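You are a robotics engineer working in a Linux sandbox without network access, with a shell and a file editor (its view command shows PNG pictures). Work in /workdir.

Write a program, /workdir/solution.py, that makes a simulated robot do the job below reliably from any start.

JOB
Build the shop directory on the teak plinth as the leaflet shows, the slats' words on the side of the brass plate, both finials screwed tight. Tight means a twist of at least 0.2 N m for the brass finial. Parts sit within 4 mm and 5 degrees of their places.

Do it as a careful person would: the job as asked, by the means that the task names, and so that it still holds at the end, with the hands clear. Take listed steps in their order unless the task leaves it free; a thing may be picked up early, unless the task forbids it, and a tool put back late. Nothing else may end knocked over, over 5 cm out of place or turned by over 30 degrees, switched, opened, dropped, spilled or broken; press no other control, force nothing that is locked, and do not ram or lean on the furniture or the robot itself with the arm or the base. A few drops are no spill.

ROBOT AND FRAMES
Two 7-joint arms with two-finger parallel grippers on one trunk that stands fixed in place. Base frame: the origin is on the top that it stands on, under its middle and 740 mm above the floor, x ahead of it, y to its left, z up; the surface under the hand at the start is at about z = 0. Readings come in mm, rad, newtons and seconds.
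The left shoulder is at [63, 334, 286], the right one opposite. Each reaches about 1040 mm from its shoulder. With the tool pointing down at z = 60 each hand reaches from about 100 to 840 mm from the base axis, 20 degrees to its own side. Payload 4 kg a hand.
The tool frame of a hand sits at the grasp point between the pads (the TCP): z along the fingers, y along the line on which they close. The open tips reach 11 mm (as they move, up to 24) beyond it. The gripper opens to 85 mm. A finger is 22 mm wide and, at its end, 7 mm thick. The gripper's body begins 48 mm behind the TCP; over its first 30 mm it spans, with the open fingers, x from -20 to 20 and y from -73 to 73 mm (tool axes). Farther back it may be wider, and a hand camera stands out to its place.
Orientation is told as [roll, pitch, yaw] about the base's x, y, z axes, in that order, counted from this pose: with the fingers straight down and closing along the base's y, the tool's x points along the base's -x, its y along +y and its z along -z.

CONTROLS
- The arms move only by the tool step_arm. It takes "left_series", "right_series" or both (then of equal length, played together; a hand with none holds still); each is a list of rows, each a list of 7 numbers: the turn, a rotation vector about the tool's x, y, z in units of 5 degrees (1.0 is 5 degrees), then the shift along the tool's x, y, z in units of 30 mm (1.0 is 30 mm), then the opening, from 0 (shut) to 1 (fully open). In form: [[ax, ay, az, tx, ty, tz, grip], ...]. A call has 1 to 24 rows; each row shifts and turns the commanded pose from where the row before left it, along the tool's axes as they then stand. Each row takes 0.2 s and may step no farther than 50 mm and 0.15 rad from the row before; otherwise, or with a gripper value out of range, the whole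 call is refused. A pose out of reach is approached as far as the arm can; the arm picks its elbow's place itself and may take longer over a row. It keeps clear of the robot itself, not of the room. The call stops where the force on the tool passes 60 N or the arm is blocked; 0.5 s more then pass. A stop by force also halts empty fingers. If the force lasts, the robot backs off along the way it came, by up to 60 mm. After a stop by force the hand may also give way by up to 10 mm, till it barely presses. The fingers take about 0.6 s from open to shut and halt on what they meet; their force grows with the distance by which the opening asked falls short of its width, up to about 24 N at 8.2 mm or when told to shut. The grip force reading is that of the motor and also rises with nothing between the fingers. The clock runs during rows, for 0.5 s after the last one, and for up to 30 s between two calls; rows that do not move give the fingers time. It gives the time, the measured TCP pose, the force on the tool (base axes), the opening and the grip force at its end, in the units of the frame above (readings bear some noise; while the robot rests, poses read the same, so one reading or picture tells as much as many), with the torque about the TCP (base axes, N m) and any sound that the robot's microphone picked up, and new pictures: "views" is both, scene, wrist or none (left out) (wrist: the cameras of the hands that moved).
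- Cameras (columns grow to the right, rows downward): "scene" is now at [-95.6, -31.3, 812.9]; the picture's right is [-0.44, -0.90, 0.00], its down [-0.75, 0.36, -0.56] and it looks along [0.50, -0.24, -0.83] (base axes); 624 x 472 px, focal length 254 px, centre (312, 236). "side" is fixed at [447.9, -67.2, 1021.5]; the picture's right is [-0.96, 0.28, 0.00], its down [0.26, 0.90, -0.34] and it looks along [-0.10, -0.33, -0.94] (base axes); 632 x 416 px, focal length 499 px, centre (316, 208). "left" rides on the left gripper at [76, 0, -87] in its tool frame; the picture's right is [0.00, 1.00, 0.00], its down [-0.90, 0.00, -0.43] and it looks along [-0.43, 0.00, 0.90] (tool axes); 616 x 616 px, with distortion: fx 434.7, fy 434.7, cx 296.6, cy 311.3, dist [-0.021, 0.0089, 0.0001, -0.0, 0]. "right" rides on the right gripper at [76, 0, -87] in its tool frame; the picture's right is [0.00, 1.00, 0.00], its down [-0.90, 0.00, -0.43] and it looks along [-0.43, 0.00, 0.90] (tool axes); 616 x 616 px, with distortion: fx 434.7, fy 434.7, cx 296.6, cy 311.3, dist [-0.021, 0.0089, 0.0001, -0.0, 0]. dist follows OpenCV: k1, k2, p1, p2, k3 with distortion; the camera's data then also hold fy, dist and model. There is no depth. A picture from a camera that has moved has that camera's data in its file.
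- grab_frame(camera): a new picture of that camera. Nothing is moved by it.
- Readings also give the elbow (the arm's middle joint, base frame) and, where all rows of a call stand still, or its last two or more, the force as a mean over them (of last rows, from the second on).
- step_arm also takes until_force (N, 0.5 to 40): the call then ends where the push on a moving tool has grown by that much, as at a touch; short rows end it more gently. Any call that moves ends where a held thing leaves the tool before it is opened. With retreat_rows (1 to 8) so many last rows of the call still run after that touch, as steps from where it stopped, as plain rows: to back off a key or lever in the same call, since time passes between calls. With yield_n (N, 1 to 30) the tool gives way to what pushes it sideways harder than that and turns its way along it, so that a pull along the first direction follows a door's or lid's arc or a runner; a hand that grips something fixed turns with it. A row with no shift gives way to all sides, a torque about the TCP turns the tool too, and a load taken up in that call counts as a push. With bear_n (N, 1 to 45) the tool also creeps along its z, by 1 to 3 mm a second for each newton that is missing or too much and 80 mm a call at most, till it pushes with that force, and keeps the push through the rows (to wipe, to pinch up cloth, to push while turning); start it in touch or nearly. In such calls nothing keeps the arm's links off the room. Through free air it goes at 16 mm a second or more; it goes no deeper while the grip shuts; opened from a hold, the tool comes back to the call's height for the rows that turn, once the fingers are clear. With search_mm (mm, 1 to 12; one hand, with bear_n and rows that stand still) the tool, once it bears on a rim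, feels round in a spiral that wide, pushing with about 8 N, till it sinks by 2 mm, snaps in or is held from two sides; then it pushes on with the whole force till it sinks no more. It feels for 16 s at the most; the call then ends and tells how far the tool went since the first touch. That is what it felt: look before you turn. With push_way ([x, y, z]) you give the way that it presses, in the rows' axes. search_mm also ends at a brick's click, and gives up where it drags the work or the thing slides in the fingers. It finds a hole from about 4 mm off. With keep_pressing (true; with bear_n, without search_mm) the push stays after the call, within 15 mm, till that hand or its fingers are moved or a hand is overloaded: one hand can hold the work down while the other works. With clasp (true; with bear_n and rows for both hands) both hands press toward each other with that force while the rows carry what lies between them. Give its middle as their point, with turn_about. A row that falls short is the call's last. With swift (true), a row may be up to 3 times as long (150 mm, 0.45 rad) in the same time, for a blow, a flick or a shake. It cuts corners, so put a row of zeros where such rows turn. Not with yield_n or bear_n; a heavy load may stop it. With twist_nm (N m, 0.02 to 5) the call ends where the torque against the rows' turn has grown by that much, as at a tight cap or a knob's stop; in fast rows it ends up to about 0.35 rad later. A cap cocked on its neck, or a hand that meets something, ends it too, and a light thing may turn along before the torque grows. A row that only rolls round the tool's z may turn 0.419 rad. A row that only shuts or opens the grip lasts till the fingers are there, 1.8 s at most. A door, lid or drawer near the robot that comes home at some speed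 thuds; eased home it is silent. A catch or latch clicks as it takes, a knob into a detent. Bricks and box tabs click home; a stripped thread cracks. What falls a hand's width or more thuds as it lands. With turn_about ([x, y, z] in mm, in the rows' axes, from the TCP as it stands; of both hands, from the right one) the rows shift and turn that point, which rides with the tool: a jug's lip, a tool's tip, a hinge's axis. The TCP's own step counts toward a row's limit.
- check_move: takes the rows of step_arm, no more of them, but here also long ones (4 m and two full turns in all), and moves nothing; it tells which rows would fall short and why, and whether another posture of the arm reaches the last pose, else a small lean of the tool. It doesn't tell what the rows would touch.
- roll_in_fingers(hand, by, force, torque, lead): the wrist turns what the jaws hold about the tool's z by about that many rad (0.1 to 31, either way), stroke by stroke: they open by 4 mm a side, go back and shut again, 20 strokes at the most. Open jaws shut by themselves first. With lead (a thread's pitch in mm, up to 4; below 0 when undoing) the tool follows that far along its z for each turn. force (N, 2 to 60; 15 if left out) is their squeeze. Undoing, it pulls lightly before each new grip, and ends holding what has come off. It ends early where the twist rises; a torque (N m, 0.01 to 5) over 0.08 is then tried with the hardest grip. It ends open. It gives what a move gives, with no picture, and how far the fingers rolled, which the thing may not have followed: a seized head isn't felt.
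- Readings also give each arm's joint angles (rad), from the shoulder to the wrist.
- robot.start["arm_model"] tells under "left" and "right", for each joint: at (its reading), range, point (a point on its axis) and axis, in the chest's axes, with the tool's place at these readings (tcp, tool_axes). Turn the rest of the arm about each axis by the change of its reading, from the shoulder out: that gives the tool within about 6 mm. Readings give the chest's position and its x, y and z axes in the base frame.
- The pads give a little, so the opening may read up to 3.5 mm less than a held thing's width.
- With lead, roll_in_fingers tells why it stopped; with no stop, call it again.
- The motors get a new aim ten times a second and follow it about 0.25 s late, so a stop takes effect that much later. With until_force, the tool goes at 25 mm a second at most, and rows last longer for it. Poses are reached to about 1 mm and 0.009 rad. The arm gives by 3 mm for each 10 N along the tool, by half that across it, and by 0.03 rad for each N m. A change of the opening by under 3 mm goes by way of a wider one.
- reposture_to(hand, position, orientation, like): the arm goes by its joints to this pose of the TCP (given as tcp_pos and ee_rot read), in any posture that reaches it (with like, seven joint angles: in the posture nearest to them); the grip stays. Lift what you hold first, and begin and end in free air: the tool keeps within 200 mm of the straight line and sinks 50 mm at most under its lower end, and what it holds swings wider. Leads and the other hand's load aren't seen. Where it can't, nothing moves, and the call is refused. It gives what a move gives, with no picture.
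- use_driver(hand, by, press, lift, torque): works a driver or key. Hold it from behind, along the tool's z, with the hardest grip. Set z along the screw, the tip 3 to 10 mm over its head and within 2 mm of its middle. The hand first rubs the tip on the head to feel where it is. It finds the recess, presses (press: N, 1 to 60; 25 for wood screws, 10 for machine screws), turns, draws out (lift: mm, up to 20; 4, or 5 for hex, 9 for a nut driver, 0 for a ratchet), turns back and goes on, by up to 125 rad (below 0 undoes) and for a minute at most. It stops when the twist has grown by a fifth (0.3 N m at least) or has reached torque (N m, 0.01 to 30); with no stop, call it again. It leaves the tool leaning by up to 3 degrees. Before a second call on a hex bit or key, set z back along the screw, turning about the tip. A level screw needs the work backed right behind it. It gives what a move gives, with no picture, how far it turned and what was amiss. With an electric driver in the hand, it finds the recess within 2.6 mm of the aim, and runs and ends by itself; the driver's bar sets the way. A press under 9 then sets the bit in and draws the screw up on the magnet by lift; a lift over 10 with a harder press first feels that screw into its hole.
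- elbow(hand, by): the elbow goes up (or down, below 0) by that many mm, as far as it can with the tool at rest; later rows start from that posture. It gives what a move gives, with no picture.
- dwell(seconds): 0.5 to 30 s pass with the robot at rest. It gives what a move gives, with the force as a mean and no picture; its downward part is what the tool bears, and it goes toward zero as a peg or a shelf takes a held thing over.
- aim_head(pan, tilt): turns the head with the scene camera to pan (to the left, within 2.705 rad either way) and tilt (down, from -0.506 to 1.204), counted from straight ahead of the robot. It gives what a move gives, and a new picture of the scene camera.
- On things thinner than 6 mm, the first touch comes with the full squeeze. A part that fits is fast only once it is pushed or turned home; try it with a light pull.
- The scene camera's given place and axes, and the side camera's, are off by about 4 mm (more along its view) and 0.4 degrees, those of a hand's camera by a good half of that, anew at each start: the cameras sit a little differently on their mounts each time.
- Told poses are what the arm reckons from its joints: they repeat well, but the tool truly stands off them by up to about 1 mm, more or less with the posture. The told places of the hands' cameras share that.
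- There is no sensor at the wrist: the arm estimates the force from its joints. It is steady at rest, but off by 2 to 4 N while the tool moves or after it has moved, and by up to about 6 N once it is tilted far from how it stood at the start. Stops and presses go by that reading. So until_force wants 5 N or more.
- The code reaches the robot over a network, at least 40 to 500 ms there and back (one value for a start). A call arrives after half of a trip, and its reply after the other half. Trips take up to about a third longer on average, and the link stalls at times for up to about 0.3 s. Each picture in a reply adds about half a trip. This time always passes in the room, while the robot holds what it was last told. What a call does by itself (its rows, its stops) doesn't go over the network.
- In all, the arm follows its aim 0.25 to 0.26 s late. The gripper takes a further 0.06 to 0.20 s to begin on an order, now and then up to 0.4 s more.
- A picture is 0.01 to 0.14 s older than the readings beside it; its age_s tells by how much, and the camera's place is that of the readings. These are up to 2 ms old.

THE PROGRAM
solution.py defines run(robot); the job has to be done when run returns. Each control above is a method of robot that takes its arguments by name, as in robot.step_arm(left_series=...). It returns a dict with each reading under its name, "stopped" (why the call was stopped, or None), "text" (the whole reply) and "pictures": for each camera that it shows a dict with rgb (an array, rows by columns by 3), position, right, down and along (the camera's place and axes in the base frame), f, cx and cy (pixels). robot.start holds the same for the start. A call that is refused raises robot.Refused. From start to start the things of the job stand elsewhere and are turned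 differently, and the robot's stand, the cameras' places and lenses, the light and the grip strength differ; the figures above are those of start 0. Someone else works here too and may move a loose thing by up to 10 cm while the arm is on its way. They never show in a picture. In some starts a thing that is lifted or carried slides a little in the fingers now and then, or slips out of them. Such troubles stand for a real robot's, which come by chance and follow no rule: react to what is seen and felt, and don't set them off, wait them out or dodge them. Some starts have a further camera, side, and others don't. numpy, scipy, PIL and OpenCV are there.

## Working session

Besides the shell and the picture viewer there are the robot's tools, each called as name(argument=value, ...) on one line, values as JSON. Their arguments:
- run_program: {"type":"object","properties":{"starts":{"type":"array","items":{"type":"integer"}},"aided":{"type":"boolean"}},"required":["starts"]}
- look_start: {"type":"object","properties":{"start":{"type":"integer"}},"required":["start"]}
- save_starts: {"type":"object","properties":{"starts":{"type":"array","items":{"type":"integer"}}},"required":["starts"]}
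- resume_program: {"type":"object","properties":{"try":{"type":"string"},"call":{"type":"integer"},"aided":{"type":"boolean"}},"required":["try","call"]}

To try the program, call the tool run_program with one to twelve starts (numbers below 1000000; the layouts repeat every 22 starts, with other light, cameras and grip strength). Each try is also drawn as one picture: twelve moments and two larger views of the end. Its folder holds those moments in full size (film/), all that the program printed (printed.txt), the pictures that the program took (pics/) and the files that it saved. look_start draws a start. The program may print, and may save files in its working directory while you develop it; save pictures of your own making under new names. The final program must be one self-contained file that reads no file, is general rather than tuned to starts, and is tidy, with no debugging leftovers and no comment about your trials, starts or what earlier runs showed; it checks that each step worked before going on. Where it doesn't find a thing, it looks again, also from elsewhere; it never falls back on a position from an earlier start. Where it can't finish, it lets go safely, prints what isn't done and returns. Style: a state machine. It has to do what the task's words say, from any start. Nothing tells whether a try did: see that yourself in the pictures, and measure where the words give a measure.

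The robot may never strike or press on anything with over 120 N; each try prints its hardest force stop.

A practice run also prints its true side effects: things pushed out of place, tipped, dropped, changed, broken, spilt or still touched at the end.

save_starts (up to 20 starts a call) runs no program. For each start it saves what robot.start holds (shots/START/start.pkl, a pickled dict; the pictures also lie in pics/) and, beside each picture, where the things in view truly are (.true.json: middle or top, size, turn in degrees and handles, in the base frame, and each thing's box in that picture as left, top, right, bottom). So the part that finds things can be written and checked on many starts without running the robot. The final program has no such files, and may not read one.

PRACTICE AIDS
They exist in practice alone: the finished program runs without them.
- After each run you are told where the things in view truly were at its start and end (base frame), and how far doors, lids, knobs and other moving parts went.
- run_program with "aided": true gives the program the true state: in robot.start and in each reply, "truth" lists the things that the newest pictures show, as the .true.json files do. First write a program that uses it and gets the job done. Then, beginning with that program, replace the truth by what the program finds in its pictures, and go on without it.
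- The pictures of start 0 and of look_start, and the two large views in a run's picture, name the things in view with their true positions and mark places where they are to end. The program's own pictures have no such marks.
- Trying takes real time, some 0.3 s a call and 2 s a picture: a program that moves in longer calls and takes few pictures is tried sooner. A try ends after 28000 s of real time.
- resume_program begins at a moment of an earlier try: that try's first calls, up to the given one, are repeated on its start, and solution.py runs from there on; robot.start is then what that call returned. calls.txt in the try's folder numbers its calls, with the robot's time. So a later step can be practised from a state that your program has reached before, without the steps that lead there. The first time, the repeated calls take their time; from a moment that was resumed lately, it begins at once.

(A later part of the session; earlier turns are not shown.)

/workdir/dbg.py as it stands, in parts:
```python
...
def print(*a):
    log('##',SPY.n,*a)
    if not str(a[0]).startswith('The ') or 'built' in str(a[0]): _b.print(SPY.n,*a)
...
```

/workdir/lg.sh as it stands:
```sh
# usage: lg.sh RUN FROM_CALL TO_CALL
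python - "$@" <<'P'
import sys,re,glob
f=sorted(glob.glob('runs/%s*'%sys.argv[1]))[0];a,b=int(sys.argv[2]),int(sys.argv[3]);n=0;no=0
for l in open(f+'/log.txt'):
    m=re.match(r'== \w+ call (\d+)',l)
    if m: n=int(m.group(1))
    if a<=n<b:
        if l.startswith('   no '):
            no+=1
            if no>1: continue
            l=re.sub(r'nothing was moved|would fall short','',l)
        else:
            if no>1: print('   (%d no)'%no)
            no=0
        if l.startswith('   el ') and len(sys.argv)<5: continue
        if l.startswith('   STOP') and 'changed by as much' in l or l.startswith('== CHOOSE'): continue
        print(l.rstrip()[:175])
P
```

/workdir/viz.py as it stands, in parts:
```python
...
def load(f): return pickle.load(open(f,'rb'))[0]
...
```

```bash
cd /workdir && cat t35.py; sh lg.sh 022_start21 520 600 x | cut -c1-200 | head -90; cat src/c_hand.py src/d_find.py
```

```text
import re,glob,sys
for f in sorted(glob.glob('runs/02[12]_start*/log.txt')):
    prev=None;txt=[]
    for l in open(f):
        if l.startswith('   TEXT') and ('fingers rolled' in l or 'strokes:' in l or 'stopped:' in l): txt.append(l.split(None,2)[2].strip()[:40])
        m=re.match(r'   el (\d+) (\w+) right tcp \[(.*?)\] roll(-?\d+) elbow .* swivel (-?\d+) \[(.*)\]',l)
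        if m:
            cur=(int(m.group(4)),int(m.group(5)),int(float(m.group(6).split()[-1])),m.group(3).split()[-1])
            if m.group(2)=='roll':
                print(f.split('/')[1],m.group(1),'from roll %4d sw %4d j7 %4d z%s'%prev,'-> roll %4d sw %4d j7 %4d z%s'%cur,txt);txt=[]
            prev=cur
== SCREW call 536 t=956 cpu=18 first finial
   TEXT 537 fingers rolled: 17.977
   TEXT 537 strokes: 6
   el 537 roll right tcp [ 266. -289.  242.] roll115 elbow [ 88. -29. 578.] swivel 70 [ -97.  -45.  -53.  127.  -35.   85. -175.]
   rolled 537 [ 266.  -288.9  241.7] 40.7 [-0.  -0.3 -0.2]
   el 538 step right tcp [ 266. -289.  242.] roll115 elbow [ 88. -29. 578.] swivel 70 [ -97.  -45.  -53.  127.  -35.   85. -175.]
   el 539 step right tcp [ 266. -290.  239.] roll74 elbow [300.  -8. 412.] swivel 121 [-128.  -72.  -34.  127.  -36.  116. -175.]
   TEXT 540 right hand out of reach, approached as far as the arm can: row 1
   el 540 elbo right tcp [ 266. -290.  239.] roll74 elbow [300.  -8. 412.] swivel 121 [-128.  -72.  -34.  127.  -36.  116. -175.]
   TEXT 541 fingers rolled: 15.359
   TEXT 541 strokes: 6
   el 541 roll right tcp [ 267. -290.  237.] roll94 elbow [200.  12. 488.] swivel 97 [-113.  -61.  -45.  127.  -39.  102. -175.]
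   rolled 541 [ 266.8 -290.   237. ] 40.3 [ 0.1 -0.2 -0.1]
   el 542 step right tcp [ 267. -290.  237.] roll94 elbow [200.  12. 488.] swivel 97 [-113.  -61.  -45.  127.  -39.  102. -175.]
   el 543 step right tcp [ 266. -291.  239.] roll75 elbow [302. -10. 412.] swivel 120 [-128.  -72.  -34.  127.  -36.  116. -175.]
   TEXT 544 right hand out of reach, approached as far as the arm can: row 1
   el 544 elbo right tcp [ 266. -291.  239.] roll75 elbow [302. -10. 412.] swivel 120 [-128.  -72.  -34.  127.  -36.  116. -175.]
   TEXT 545 fingers rolled: 4.939
   TEXT 545 strokes: 4
   TEXT 545 stopped: the twist at the wrist rose to the torque asked for
   el 545 roll right tcp [ 268. -290.  239.] roll-164 elbow [ 64. -58. 607.] swivel 60 [ -93.  -40.  -56.  127.  -33.   80. -103.]
   STOP 545 the twist at the wrist rose to the torque asked for
   rolled 545 [ 267.9 -289.6  238.9] 40.7 [ 0.2 -0.1 -0.1]
   el 546 step right tcp [ 268. -290.  239.] roll-164 elbow [ 64. -58. 607.] swivel 60 [ -93.  -40.  -56.  127.  -33.   80. -103.]
   el 547 step right tcp [ 267. -289.  299.] roll-164 elbow [ 48. -65. 613.] swivel 62 [ -89.  -38.  -49.  118.  -28.   90. -106.]
== LOCATE call 547 t=1146 cpu=19 first finial
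   el 548 step right tcp [ 267. -289.  299.] roll-164 elbow [ 48. -65. 613.] swivel 62 [ -89.  -38.  -49.  118.  -28.   90. -106.]
   TEXT 549 right hand out of reach, approached as far as the arm can: row 1
   el 549 elbo right tcp [ 267. -289.  299.] roll-164 elbow [ -28. -344.  697.] swivel 2 [   6.  -12.   -4.  118.   -1.   74. -161.]
   el 551 step right tcp [ 254. -278.  286.] roll-51 elbow [ -11. -363.  699.] swivel -3 [ 21. -11.  11. 120.  -3.  74. -52.]
   view 76 call 552 right [ 254.4 -277.9  285.5] lean6 roll-51
   el 554 step right tcp [ 260. -303.  285.] roll51 elbow [  -1. -387.  698.] swivel -6 [ 39. -12.  20. 121.   9.  74.  44.]
   el 555 repo right tcp [ 260. -303.  285.] roll51 elbow [ -12. -357.  700.] swivel -0 [ 17. -10.   2. 120.   5.  74.  50.]
   view 77 call 556 right [ 259.8 -303.2  285.4] lean6 roll51
  fit first finial [ 266.1 -288.8  222.1] y18.1 t0.0 +z m0.90 from [ 266.2 -288.7  222.4] y-42.6 t0.0 +z TRUE d[0.1 1.2 0.1] y50 t0
## 556 The first finial is in place.
== LOCATE call 556 t=1165 cpu=19 second finial
   el 559 step right tcp [ 418. -446.  185.] roll-29 elbow [ 216. -348.  676.] swivel 8 [ -5.  22.  21. 106. -12.  60. -17.]
   el 561 step right tcp [ 450. -532.   75.] roll-53 elbow [ 315. -403.  613.] swivel 15 [-15.  39.  25. 103. -27.  49. -28.]
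   el 562 repo right tcp [ 450. -532.   75.] roll-53 elbow [ 277. -462.  621.] swivel 0 [-30.  37.   2. 102.  -9.  45. -45.]
   view 78 call 563 right [ 450.3 -532.3   75.1] lean6 roll-53
   el 565 step right tcp [ 438. -555.   75.] roll53 elbow [ 254. -512.  612.] swivel -15 [-42.  39. -22. 102.  25.  48.  33.]
   el 566 repo right tcp [ 438. -555.   75.] roll53 elbow [ 283. -453.  621.] swivel -1 [-28.  37.  -0. 102.   7.  45.  48.]
   view 79 call 567 right [ 438.1 -555.3   75.4] lean6 roll53
  fit second finial [ 452.5 -551.6   12. ] y15.1 t0.0 +z m0.90 from [ 452.4 -548.1   12. ] y13.2 t0.0 +z TRUE d[0.5 0.4 0. ] y-44 t0
== PLAN call 567 t=1184 cpu=20 second finial
== FIT call 568 t=1184 cpu=20 second finial
  pick right second finial grasp [ 0.   0.  14.5] lean0
   el 570 step right tcp [ 453. -552.   86.] roll14 elbow [ 278. -436.  630.] swivel 4 [-25.  35.   7. 103.  -6.  42.  20.]
   view 80 call 571 right [ 452.6 -551.8   86.1] lean0 roll14
   el 572 step right tcp [ 452. -552.   86.] roll14 elbow [ 278. -436.  630.] swivel 4 [-25.  35.   7. 103.  -6.  42.  20.]
   el 573 step right tcp [ 452. -551.   56.] roll13 elbow [ 295. -443.  616.] swivel 4 [-25.  38.   7. 105.  -7.  37.  20.]
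   el 574 step right tcp [ 452. -551.   27.] roll13 elbow [ 311. -453.  600.] swivel 4 [-25.  41.   6. 106.  -8.  33.  20.]
   push 574 [ 452.  -551.    27.2] short 0.7 F [ 0.3 -0.2  2.7]
   el 575 step right tcp [ 452. -552.   27.] roll13 elbow [ 309. -456.  601.] swivel 3 [-26.  41.   6. 106.  -8.  33.  21.]
   el 576 step right tcp [ 452. -552.   66.] roll13 elbow [ 287. -443.  622.] swivel 3 [-25.  37.   7. 105.  -7.  39.  20.]
  picked 576 26.5
   el 579 step right tcp [ 383. -426.  280.] roll91 elbow [  97. -358.  704.] swivel -2 [-29.   6. -14. 105.   1.  69.  91.]
   el 581 step right tcp [ 382. -425.  273.] roll93 elbow [  99. -358.  704.] swivel -2 [-29.   7. -14. 106.   2.  67.  92.]
   view 81 call 582 right [ 381.5 -424.6  272.6] lean0 roll93
   stud [-0.6  1.2  0. ]
   el 583 step right tcp [ 361. -376.  253.] roll85 elbow [  82. -347.  706.] swivel -2 [-25.   4. -17. 113.   1.  63.  85.]
   el 584 step right tcp [ 361. -376.  237.] roll85 elbow [  90. -350.  705.] swivel -2 [-25.   5. -17. 115.   2.  60.  84.]
   push 584 [ 361.1 -376.2  237.4] short 7.8 F [-0.6  1.3  1.6]
   el 585 step right tcp [ 361. -376.  256.] roll85 elbow [  81. -346.  706.] swivel -2 [-25.   4. -17. 113.   1.  63.  85.]
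   el 586 step right tcp [ 387. -399.  255.] roll89 elbow [ 109. -360.  703.] swivel -3 [-26.   8. -16. 109.   3.  64.  87.]
   peck touch [ 387.1 -398.9  246.4]
   el 587 step right tcp [ 387. -399.  251.] roll88 elbow [ 110. -361.  702.] swivel -3 [-26.   8. -16. 109.   3.  63.  87.]
   el 588 step right tcp [ 387. -399.  250.] roll88 elbow [ 110. -361.  702.] swivel -3 [-26.   8. -16. 109.   3.  63.  87.]
   el 589 step right tcp [ 388. -398.  250.] roll88 elbow [ 111. -361.  702.] swivel -3 [-26.   8. -16. 109.   3.  63.  87.]
   steered 589 foot cam0.45 side-0.28 dz3.8
   el 590 step right tcp [ 388. -398.  248.] roll88 elbow [ 112. -361.  702.] swivel -3 [-25.   8. -16. 109.   3.  63.  86.]
   push 590 [ 387.7 -397.9  247.5] short 8.1 F [-1.1  1.8  2.3] foot cam1.05 side-0.25 dz1.1
   el 591 step right tcp [ 387. -398.  250.] roll88 elbow [ 111. -360.  702.] swivel -3 [-26.   8. -16. 109.   3.  63.  86.]
   el 592 step right tcp [ 386. -401.  250.] roll89 elbow [ 109. -360.  703.] swivel -3 [-26.   8. -15. 109.   3.  63.  87.]
   el 593 step right tcp [ 387. -400.  250.] roll89 elbow [ 110. -361.  702.] swivel -3 [-26.   8. -16. 109.   3.  63.  87.]
   el 594 step right tcp [ 386. -401.  250.] roll89 elbow [ 110. -360.  703.] swivel -3 [-26.   8. -15. 109.   3.  63.  87.]
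   steered 594 foot cam-2.07 side0.87 dz3.5
   el 595 step right tcp [ 387. -401.  243.] roll89 elbow [ 114. -362.  702.] swivel -3 [-26.   9. -15. 110.   3.  62.  87.]
   push 595 [ 387.  -400.9  243.4] short 4.3 F [-0.5  0.9  0.9] foot cam-2.03 side-0.25 dz-3.0
   pecked True
== SCREW call 595 t=1230 cpu=20 second finial
   TEXT 596 fingers rolled: 16.93
   TEXT 596 strokes: 6
   el 596 roll right tcp [ 386. -401.  241.] roll-160 elbow [ 122. -331.  702.] swivel 4 [   4.    8.   20.  111.   -4.   61. -155.]
   rolled 596 [ 386.4 -400.7  240.8] 38.9 [ 0.1 -0.  -0.1]
   el 597 step right tcp [ 386. -401.  241.] roll-160 elbow [ 122. -331.  702.] swivel 4 [   4.    8.   20.  111.   -4.   61. -155.]
   TEXT 598 right hand out of reach, approached as far as the arm can: row 17 (row 17: joint 6, 7 at its end (1 is at the shoulder); short by 2.0 mm and 0.122 rad)
   el 598 step right tcp [ 385. -402.  238.] roll101 elbow [ 405. -121.  407.] swivel 108 [  34.   73.  131.  113.  -54.  117. -175.]
## 598 Trouble: the right arm did not get where it should (it fell short).

# ---------------------------------------------------------------- the gripper as its camera sees it

FULL_OPENING = 85.2


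def box(xs, ys, zs):
    return np.array(list(itertools.product(xs, ys, zs)), float)


def tip_reach(opening):
    """How far the fingertips stand beyond the TCP."""
    return float(np.interp(opening, [0, 22, 45, 65, FULL_OPENING], [24, 23.8, 21.8, 17.8, 10.6]))


def finger_hulls(opening):
    """Convex bodies, in the tool frame, that cover the gripper with a small margin."""
    tip, gap = tip_reach(opening), opening / 2
    hulls = [box([-22, 22], [-40, 40], [-48, -80])]
    for side in (-1, 1):
        hulls.append(box([-12, 12], [side * (gap - 0.8), side * (gap + 8)], [tip + 0.5, tip - 40]))
        hulls.append(box([-9, 9], [side * (gap + 6), side * (gap + 15)], [tip - 4, tip - 45]))
        hulls.append(np.vstack([box([-20, 20], [side * (gap + 1), side * (gap + 30)], [tip - 38]),
                                box([-20, 20], [side * 3, side * 75], [-75])]))
    return hulls


def pad_edges():
    """The edges of the fully open pads, in the tool frame."""
    segments = []
    for side in (-1, 1):
        face, rubber, back = (side * (FULL_OPENING / 2 + depth) for depth in (0, 1.37, 6.48))
        segments += [((7, face, 10.64), (-7, face, 10.64)),
                     ((-11, face, 4), (-11, face, -19)),
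                     ((11, back, 3), (11, back, -25)),
                     ((11, rubber, 6), (11, rubber, -25)),
                     ((8.43, rubber, 10.64), (8.43, back - side * 0.5, 10.64)),
                     ((11, rubber + side * 0.6, -26.9), (11, back - side * 0.5, -26.9))]
    return Edges(segments, 4)


def find_mount(picture):
    """The camera's true place on its hand, from a picture of the open pads, or None."""
    view, pads = View(picture, CAMERA_MOUNT), pad_edges()
    shifts = itertools.product(np.arange(-7.5, 8, 1.5), np.arange(-6, 6.5, 1.0), np.arange(-10, 11, 2.0))
    guesses = sorted((view.tool.nudged(vec(*shift, 0, 0, 0)) for shift in shifts),
                     key=lambda tool: -edge_score([view], pads, tool, 1.5))
    fits = [fit_edges([view], pads, tool, [3, 3, 3, 0.004, 0.004, 0.004], (5, 3, 2, 2, 2))
            for tool in guesses[:8]]
    tool, share = max(fits, key=lambda fit: fit[1])
    return tool.inverse() @ view.camera if share > 0.85 else None


def find_table_hue(pictures, mount):
    """The hue of the table in front of the trunk, as this camera renders it."""
    spots = box(np.arange(120, 450, 6), np.arange(-480, 0, 6), [0])
    hues = []
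    for picture in pictures:
        view = View(picture, mount, FULL_OPENING)
        pixels = view.project(spots)
        hues.append(view.sample(hue_and_level(view.rgb)[0], pixels)[view.sample(view.free, pixels) > 0.99])
    return commonest_hue(np.concatenate(hues), TABLE_HUE, 0.6)


@functools.lru_cache(maxsize=None)
def hand_points(opening):
    """Points on the hand and wrist, in the tool frame, for judging clearances."""
    tip, gap = tip_reach(opening), opening / 2
    points = []
    for side in (-1, 1):
        points += [box([-9, 0, 9], [side * gap, side * (gap + 7)], [tip]),
                   box([-11, 0, 11], [side * gap, side * (gap + 7)], [tip - 5, tip - 14]),
                   box([-11, 11], [side * gap, side * (gap + 15)], [tip - 24, tip - 36]),
                   box([-20, 0, 20], [side * (gap + 10), side * (gap + 28)], [tip - 48]),
                   box([-20, 0, 20], [side * 12, side * 38, side * max(63, gap + 31)], [-48, -75])]
    points += [box([-51, -35], [-20, 0, 20], [-82, -118]),
               box([62, 80, 98], [-22, 0, 22], [-82, -113]),
               box([87], [-45, 0, 45], [-135, -162])]
    points += [[vec(0, 0, -height) + 46 * direction(k * math.pi / 4) for k in range(8)]
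               for height in range(115, 370, 50)]
    return np.vstack(points)


# ---------------------------------------------------------------- finding things by their colour


def level_grid(centre, radius, cell, z):
    steps = np.arange(-round(radius / cell), round(radius / cell) + 1) * cell
    return np.stack(np.meshgrid(centre[0] + steps, centre[1] + steps, [z]), -1)[:, :, 0]


def plan_view(views, colour, grid):
    """A colour's mean over the views at each point of the grid."""
    total, count = np.zeros((2, *grid.shape[:-1]), np.float32)
    for view in views:
        value, shown = view.read(colour, grid)
        total += value * shown
        count += shown
    return total / np.maximum(count, 1)


def find_patches(views, colour, length, width, z, centre, radius, allowed, count=3):
    """The places and headings on a level where a rectangle of that colour stands out best."""
    cell, border = (5.0, 15.0) if width > 50 else (2.5, 10.0)
    grid = level_grid(centre, radius + length / 2 + border, cell, z)
    image = plan_view(views, colour, grid)
    size, middle = image.shape, (len(image) - 1) / 2
    along, across, strip = (2 * round(side / cell / 2 - 0.4) + 1 for side in (length, width, border))
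    best, headings = np.full(size, -1, np.float32), np.zeros(size)
    for yaw in np.arange(0, math.pi, min(0.5, 1.1 * min(width, 25) / length)) if length > width else (0, 0.5, 1):
        spin = cv2.getRotationMatrix2D((middle, middle), math.degrees(yaw), 1)
        level = cv2.warpAffine(image, spin, size)
        sides, ends = cv2.blur(level, (along, strip)), cv2.blur(level, (strip, across))
        score = cv2.blur(level, (along, across)) - 0.4 * sum(
            np.roll(sides, s * ((across + strip) // 2 + 2), 0) + np.roll(ends, s * ((along + strip) // 2 + 2), 1)
            for s in (-1, 1))
        score = cv2.warpAffine(score, spin, size, flags=cv2.WARP_INVERSE_MAP)
        headings[score > best] = yaw
        best = np.maximum(best, score)
    best[~allowed(grid) | (np.linalg.norm((grid - centre)[..., :2], axis=2) > radius)] = -1
    patches = []
    for _ in range(count):
        row, column = np.unravel_index(best.argmax(), size)
        if best[row, column] > 0.12:
            patches.append((grid[row, column], headings[row, column]))
        cv2.circle(best, (int(column), int(row)), round(max(0.2 * length, 20) / cell), -1, -1)
    return patches


def cover(view, thing, pose, rim_width=0):
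    """The pixels that a thing would cover, as masks of those sure and those allowed to show its colour.

    With rim_width the second mask is a rim around the thing. Also returns the masks' window in the picture.
    """
    sure, whole = ([np.clip(view.project(points), -2000, 2000) for points in bodies]
                   for bodies in (thing.lit(pose), thing.bodies(pose)))
    pixels = np.vstack(whole)
    low = np.clip(pixels.min(0) - 2 * rim_width - 1, 0, view.free.shape[::-1]).astype(int)
    high = np.clip(pixels.max(0) + 2 * rim_width + 2, 0, view.free.shape[::-1]).astype(int)
    window = np.s_[low[1]:high[1], low[0]:high[0]]
    masks = np.zeros((2, *view.free[window].shape), np.uint8)
    if masks.size:
        for mask, outlines in zip(masks, (sure, whole)):
            for outline in outlines:
                cv2.fillConvexPoly(mask, cv2.convexHull(np.round((outline - low) * 16).astype(np.int32)), 1, shift=4)
        if rim_width:
            inner = cv2.dilate(masks[1], np.ones((3, 3), np.uint8), iterations=rim_width)
            masks[1] = cv2.dilate(inner, np.ones((3, 3), np.uint8), iterations=rim_width) - inner
    return masks * view.free[window], window


def evidence(views, thing, pose):
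    """Pixels of the right colour that the thing would cover, less those that should have it and do not."""
    total = 0.0
    for view in views:
        (sure, allowed), window = cover(view, thing, pose)
        colour = view.maps[thing.colour][window]
        total += float((sure * (0.7 * colour - 0.4) + 0.3 * allowed * colour).sum())
    return total


def likeness(views, thing, pose):
    """The share of the thing that shows its colour, less the share of its surroundings that does."""
    coloured, area = np.zeros(2), np.full(2, 30.0)
    for view in views:
        masks, window = cover(view, thing, pose, 4)
        coloured += (masks * view.maps[thing.colour][window]).sum((1, 2))
        area += masks.sum((1, 2))
    return float(coloured / area @ [1, -1])


def climb(merit, pose, moves, rounds=7):
    """Shifts and turns a pose, by shrinking moves in the room's axes, to where its merit is highest."""
    best, chance = merit(pose), np.random.default_rng(0)
    for scale in np.geomspace(1, 0.06, rounds):
        mixed = np.linalg.qr(chance.normal(size=(len(moves),) * 2))[0] @ moves
        for move in np.vstack([moves, mixed]) * scale:
            for sign in (1, -1):
                start = best
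                for _ in range(6):
                    trial = pose.turned(sign * move[3:], pose.p).shifted(sign * move[:3])
                    score = merit(trial)
                    if score <= best:
                        break
                    pose, best = trial, score
                if best > start:
                    break
    return pose


def candidates(views, thing, centre, radius, room, rests=None):
    """The poses in which the thing might be resting, the likeliest first."""
    relief, found = room.relief(without=[thing]), []
    for attitude, floor in rests or thing.rests:
        length, width, lift = thing.patch(attitude)
        z = floor + thing.half_height(attitude) + lift
        allowed = lambda grid: room.could_rest(relief, grid, floor)
        for place, yaw in find_patches(views, thing.colour, length, width, z, centre, radius, allowed):
            pose = thing.resting(place, yaw, attitude, floor)
            pose = climb(functools.partial(evidence, views, thing), pose, thing.moves(pose), 3)
            if not room.taken(thing, pose):
                found.append((likeness(views, thing, pose), pose))
    return [pose for score, pose in sorted(found, key=lambda entry: -entry[0]) if score > 0.12]
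```

```bash
cd /workdir && grep -n "el .* left" runs/022_start30/log.txt | awk -F'swivel' '{print $0}' | sed -n '1,200p' | cut -c1-170 | awk 'NR>30' | head -75; python - <<'P'
import pickle
s=pickle.load(open('shots/0/start.pkl','rb'))
for side in ('left','right'):
    m=s['arm_model'][side];print(side,m['range'],m['axis'],m['at'])
P
```

```text
522:   el 489 step left tcp [160. 220. 470.] roll-1 elbow [  0. 470. 678.] swivel 9 [ 65. -21.   8.  92.   3. 109.  -6.]
525:   el 493 step left tcp [  96. -159.  102.] roll47 elbow [ 84.  76. 621.] swivel 1 [ 86.  37.   0.  94.  -0.  48. -46.]
527:   el 495 step left tcp [  96. -158.  102.] roll47 elbow [ 84.  77. 621.] swivel 1 [ 86.  37.   0.  94.  -0.  48. -46.]
528:   el 496 step left tcp [  95. -159.   72.] roll47 elbow [ 85.  60. 607.] swivel 1 [ 86.  40.   0.  96.  -0.  44. -46.]
529:   el 497 step left tcp [  95. -158.   42.] roll47 elbow [ 87.  43. 593.] swivel 1 [ 86.  43.   0.  97.  -0.  40. -46.]
531:   el 498 step left tcp [  95. -158.   42.] roll47 elbow [ 87.  43. 593.] swivel 1 [ 86.  43.   0.  97.  -0.  40. -46.]
532:   el 499 step left tcp [  95. -159.   82.] roll47 elbow [ 85.  65. 612.] swivel 1 [ 86.  39.   0.  95.  -0.  45. -46.]
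535:   el 502 step left tcp [317.  41. 137.] roll120 elbow [121. 157. 664.] swivel -14 [  73.   25.   33.  113.  -18.   46. -100.]
536:   el 504 step left tcp [334.  85.  54.] roll133 elbow [173. 118. 631.] swivel -16 [  63.   34.   30.  121.  -32.   32. -100.]
538:   el 505 elbo left tcp [334.  85.  54.] roll133 elbow [186. 134. 636.] swivel -12 [  59.   33.   23.  121.  -25.   30. -107.]
539:   el 506 step left tcp [334.  85.  34.] roll133 elbow [201. 126. 626.] swivel -11 [  57.   36.   21.  122.  -28.   27. -105.]
541:   el 507 step left tcp [334.  85.  33.] roll133 elbow [202. 125. 625.] swivel -11 [  57.   36.   21.  122.  -28.   27. -104.]
542:   el 508 step left tcp [335.  85.  94.] roll132 elbow [160. 155. 655.] swivel -13 [  62.   28.   28.  119.  -21.   37. -110.]
544:   el 509 repo left tcp [335.  85.  93.] roll133 elbow [202. 204. 661.] swivel -0 [  43.   27.    2.  118.   -1.   35. -130.]
545:   el 511 step left tcp [159. 220. 469.] roll-0 elbow [-37. 445. 679.] swivel -1 [ 48. -21.   0.  92.   0. 108.   3.]
571:   el 536 step left tcp [159. 220. 469.] roll-0 elbow [-36. 445. 679.] swivel -1 [ 48. -21.   0.  92.   0. 108.   3.]
622:   el 596 step left tcp [159. 220. 469.] roll-0 elbow [-37. 445. 679.] swivel -1 [ 48. -21.   0.  92.   0. 108.   3.]
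623:   el 598 step left tcp [192. -76. 179.] roll121 elbow [-139.  197.  632.] swivel -35 [ -37.  -34. -112.  135.  -16.   -3. -102.]
625:   el 599 elbo left tcp [192. -77. 180.] roll121 elbow [-23. 200. 678.] swivel -12 [ -64.  -21. -151.  136.  -79.  -24.  -37.]
626:   el 600 repo left tcp [191. -77. 179.] roll121 elbow [-87. 201. 659.] swivel -24 [ -46.  -27. -127.  135.  -74.  -12.  -43.]
627:   el 601 step left tcp [ 224. -104.  137.] roll114 elbow [-36. 127. 642.] swivel -17 [ -69.  -32. -147.  134.  -47.  -20.  -67.]
628:   el 602 step left tcp [ 224. -104.  137.] roll114 elbow [-36. 127. 642.] swivel -17 [ -69.  -32. -147.  134.  -47.  -20.  -67.]
631:   el 605 step left tcp [ 224. -104.  137.] roll114 elbow [-36. 127. 642.] swivel -17 [ -69.  -32. -147.  134.  -47.  -20.  -67.]
636:   el 610 elbo left tcp [ 224. -104.  137.] roll114 elbow [-12. 129. 649.] swivel -13 [ -75.  -30. -155.  134.  -54.  -24.  -60.]
637:   el 613 step left tcp [ 77. -98. 111.] roll-41 elbow [ 22.  78. 621.] swivel -21 [ -85.  -37. -148.  103.  141.  -60. -106.]
638:   el 615 step left tcp [ 264. -169.   58.] roll-134 elbow [ 60.  -1. 546.] swivel -31 [ -93.  -51. -141.   85.  144.  -55.  -16.]
640:   el 616 elbo left tcp [ 264. -168.   58.] roll-134 elbow [121.  27. 572.] swivel -14 [-105.  -47. -163.   86.  164.  -49.  -30.]
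641:   el 617 step left tcp [ 262. -168.   38.] roll-134 elbow [ 89.   2. 549.] swivel -24 [ -98.  -51. -151.   86.  151.  -51.  -21.]
643:   el 618 step left tcp [ 263. -168.   39.] roll-134 elbow [ 92.   1. 547.] swivel -24 [ -99.  -51. -151.   85.  151.  -52.  -21.]
644:   el 619 step left tcp [ 262. -166.   94.] roll-134 elbow [ 63.  12. 562.] swivel -30 [ -94.  -48. -141.   83.  147.  -61.  -18.]
647:   el 620 elbo left tcp [ 263. -166.   94.] roll-134 elbow [132.  47. 589.] swivel -11 [-108.  -44. -167.   83.  169.  -55.  -34.]
648:   el 621 repo left tcp [ 262. -167.   94.] roll-134 elbow [ 63.  13. 563.] swivel -30 [ -94.  -48. -141.   83.  147.  -61.  -19.]
649:   el 624 step left tcp [169. 204. 454.] roll-6 elbow [-120.  188.  639.] swivel -63 [ -40.  -32.  -32.   94.  162. -114. -119.]
650:   el 626 step left tcp [159. 219. 470.] roll-0 elbow [-119.  182.  637.] swivel -67 [ -41.  -33.  -28.   92.  163. -117. -121.]
652:   el 627 elbo left tcp [160. 220. 470.] roll-1 elbow [-105.  352.  672.] swivel -27 [   6.  -23.  -18.   92.  172. -110. -155.]
653:   el 628 repo left tcp [160. 219. 470.] roll-0 elbow [-90. 382. 676.] swivel -20 [  17.  -22.  -14.   92.  174. -109. -162.]
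725:   el 690 step left tcp [160. 219. 470.] roll-0 elbow [-90. 381. 676.] swivel -20 [  17.  -22.  -14.   92.  174. -109. -162.]
804:   el 770 step left tcp [160. 219. 470.] roll-0 elbow [-90. 380. 676.] swivel -20 [  17.  -22.  -14.   92.  174. -109. -161.]
806:   el 771 elbo left tcp [160. 219. 470.] roll-0 elbow [-90. 380. 676.] swivel -20 [  17.  -22.  -14.   92.  174. -109. -161.]
807:   el 773 step left tcp [207.  27. 450.] roll1 elbow [-140.  332.  656.] swivel -41 [  -1.  -28.  -29.  105.  146.  -72. -141.]
809:   el 774 elbo left tcp [207.  26. 450.] roll1 elbow [-87. 407. 673.] swivel -22 [  26.  -23.  -19.  105.  160.  -64. -158.]
810:   el 775 repo left tcp [207.  26. 450.] roll1 elbow [-116.  373.  666.] swivel -31 [  12.  -25.  -25.  105.  153.  -67. -149.]
813:   el 777 elbo left tcp [207.  26. 450.] roll1 elbow [-93. 400. 672.] swivel -24 [  23.  -23.  -21.  105.  158.  -65. -156.]
814:   el 778 repo left tcp [207.  26. 450.] roll1 elbow [-120.  367.  665.] swivel -33 [  10.  -25.  -26.  105.  152.  -68. -148.]
815:   el 780 step left tcp [160. 219. 470.] roll-0 elbow [-116.  322.  668.] swivel -34 [  -5.  -24.  -22.   92.  170. -111. -149.]
817:   el 781 elbo left tcp [160. 219. 470.] roll-0 elbow [-102.  357.  673.] swivel -26 [   8.  -23.  -18.   92.  173. -110. -156.]
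818:   el 782 repo left tcp [160. 219. 470.] roll-0 elbow [-90. 380. 676.] swivel -20 [  17.  -22.  -14.   92.  174. -109. -162.]
913:   el 860 elbo left tcp [160. 219. 470.] roll-0 elbow [-88. 383. 676.] swivel -19 [  18.  -22.  -14.   92.  175. -109. -162.]
918:   el 864 elbo left tcp [160. 219. 470.] roll-0 elbow [-88. 383. 676.] swivel -19 [  18.  -22.  -14.   92.  175. -109. -162.]
923:   el 868 elbo left tcp [160. 219. 470.] roll-0 elbow [-88. 383. 676.] swivel -19 [  18.  -22.  -14.   92.  175. -109. -162.]
928:   el 872 elbo left tcp [160. 219. 470.] roll-0 elbow [-88. 383. 676.] swivel -19 [  18.  -22.  -14.   92.  175. -109. -162.]
933:   el 876 elbo left tcp [160. 219. 470.] roll-0 elbow [-88. 383. 676.] swivel -19 [  18.  -22.  -14.   92.  175. -109. -162.]
938:   el 880 elbo left tcp [160. 219. 470.] roll-0 elbow [-88. 383. 676.] swivel -19 [  18.  -22.  -14.   92.  175. -109. -162.]
943:   el 884 elbo left tcp [160. 219. 470.] roll-0 elbow [-88. 383. 676.] swivel -19 [  18.  -22.  -14.   92.  175. -109. -162.]
948:   el 888 elbo left tcp [160. 219. 470.] roll-0 elbow [-88. 383. 676.] swivel -19 [  18.  -22.  -14.   92.  175. -109. -162.]
953:   el 892 elbo left tcp [160. 219. 470.] roll-0 elbow [-88. 383. 676.] swivel -19 [  18.  -22.  -14.   92.  175. -109. -162.]
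955:   el 894 step left tcp [225. -33. 188.] roll-77 elbow [216. 315. 676.] swivel 15 [  8.  22. -37. 126. 132. -33. -65.]
959:   el 895 step left tcp [225. -33. 188.] roll-77 elbow [216. 315. 676.] swivel 15 [  8.  22. -37. 126. 132. -33. -66.]
963:   el 897 elbo left tcp [225. -33. 188.] roll-77 elbow [201. 299. 681.] swivel 11 [ 15.  21. -28. 126. 128. -36. -61.]
964:   el 898 repo left tcp [225. -33. 188.] roll-77 elbow [167. 258. 686.] swivel 1 [ 36.  18.  -1. 127. 119. -44. -53.]
965:   el 900 step left tcp [159. 220. 470.] roll0 elbow [-111.  341.  670.] swivel -30 [   2.  -24.  -20.   92.  172. -110. -153.]
967:   el 901 elbo left tcp [160. 219. 470.] roll0 elbow [-89. 383. 676.] swivel -20 [  17.  -22.  -14.   92.  175. -109. -162.]
980:   el 915 elbo left tcp [160. 219. 470.] roll0 elbow [-89. 382. 676.] swivel -20 [  17.  -22.  -14.   92.  175. -109. -162.]
985:   el 919 elbo left tcp [160. 219. 470.] roll0 elbow [-89. 382. 676.] swivel -20 [  17.  -22.  -14.   92.  175. -109. -162.]
990:   el 923 elbo left tcp [160. 219. 470.] roll0 elbow [-89. 382. 676.] swivel -20 [  17.  -22.  -14.   92.  175. -109. -162.]
995:   el 927 elbo left tcp [160. 219. 470.] roll0 elbow [-89. 382. 676.] swivel -20 [  17.  -22.  -14.   92.  175. -109. -162.]
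1000:   el 931 elbo left tcp [160. 219. 470.] roll0 elbow [-89. 382. 676.] swivel -20 [  17.  -22.  -14.   92.  175. -109. -162.]
1005:   el 935 elbo left tcp [160. 219. 470.] roll0 elbow [-89. 382. 676.] swivel -20 [  17.  -22.  -14.   92.  175. -109. -162.]
1010:   el 939 elbo left tcp [160. 219. 470.] roll0 elbow [-89. 382. 676.] swivel -20 [  17.  -22.  -14.   92.  175. -109. -162.]
1015:   el 943 elbo left tcp [160. 219. 470.] roll0 elbow [-89. 382. 676.] swivel -20 [  17.  -22.  -14.   92.  175. -109. -162.]
1020:   el 947 elbo left tcp [160. 219. 470.] roll0 elbow [-89. 382. 676.] swivel -20 [  17.  -22.  -14.   92.  175. -109. -162.]
1022:   el 949 step left tcp [225. -34. 186.] roll-77 elbow [219. 315. 675.] swivel 15 [  8.  23. -38. 126. 133. -32. -66.]
1026:   el 950 step left tcp [225. -34. 186.] roll-77 elbow [219. 315. 675.] swivel 15 [  8.  23. -38. 126. 133. -32. -66.]
1030:   el 952 elbo left tcp [225. -34. 186.] roll-77 elbow [203. 298. 680.] swivel 11 [ 15.  21. -28. 126. 127. -36. -61.]
1031:   el 953 repo left tcp [224. -34. 186.] roll-77 elbow [168. 256. 686.] swivel 1 [ 37.  18.  -1. 127. 119. -44. -52.]
left [[-3.05433, 3.05433], [-2.19911, 2.19911], [-3.05433, 3.05433], [0.03491, 2.53073], [-3.05433, 3.05433], [-2.04204, 2.04204], [-3.05433, 3.05433]] [[0.0, 0.0, -1.0], [0.6404, 0.768, 0.0], [0.445, -0.371, 0.8151], [0.7384, 0.667, -0.0995], [0.6737, -0.7225, 0.1553], [0.7315, 0.6819, -0.0005], [0.0007, -0.0015, -1.0]] [0.69499, 0.61785, -0.17261, 0.8032, 0.10036, 1.72526, 2.32059]
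right [[-3.05433, 3.05433], [-2.19911, 2.19911], [-3.05433, 3.05433], [0.03491, 2.53073], [-3.05433, 3.05433], [-2.04204, 2.04204], [-3.05433, 3.05433]] [[0.0, 0.0, 1.0], [0.3108, 0.9505, 0.0], [-0.2954, 0.0966, -0.9505], [0.6503, 0.7492, -0.126], [-0.7197, 0.6606, 0.2136], [0.6762, 0.7367, 0.0], [-0.0001, 0.0001, 1.0]] [-0.31608, 0.31608, 0.41731, 1.49732, -0.12933, 1.35542, -2.39826]
```

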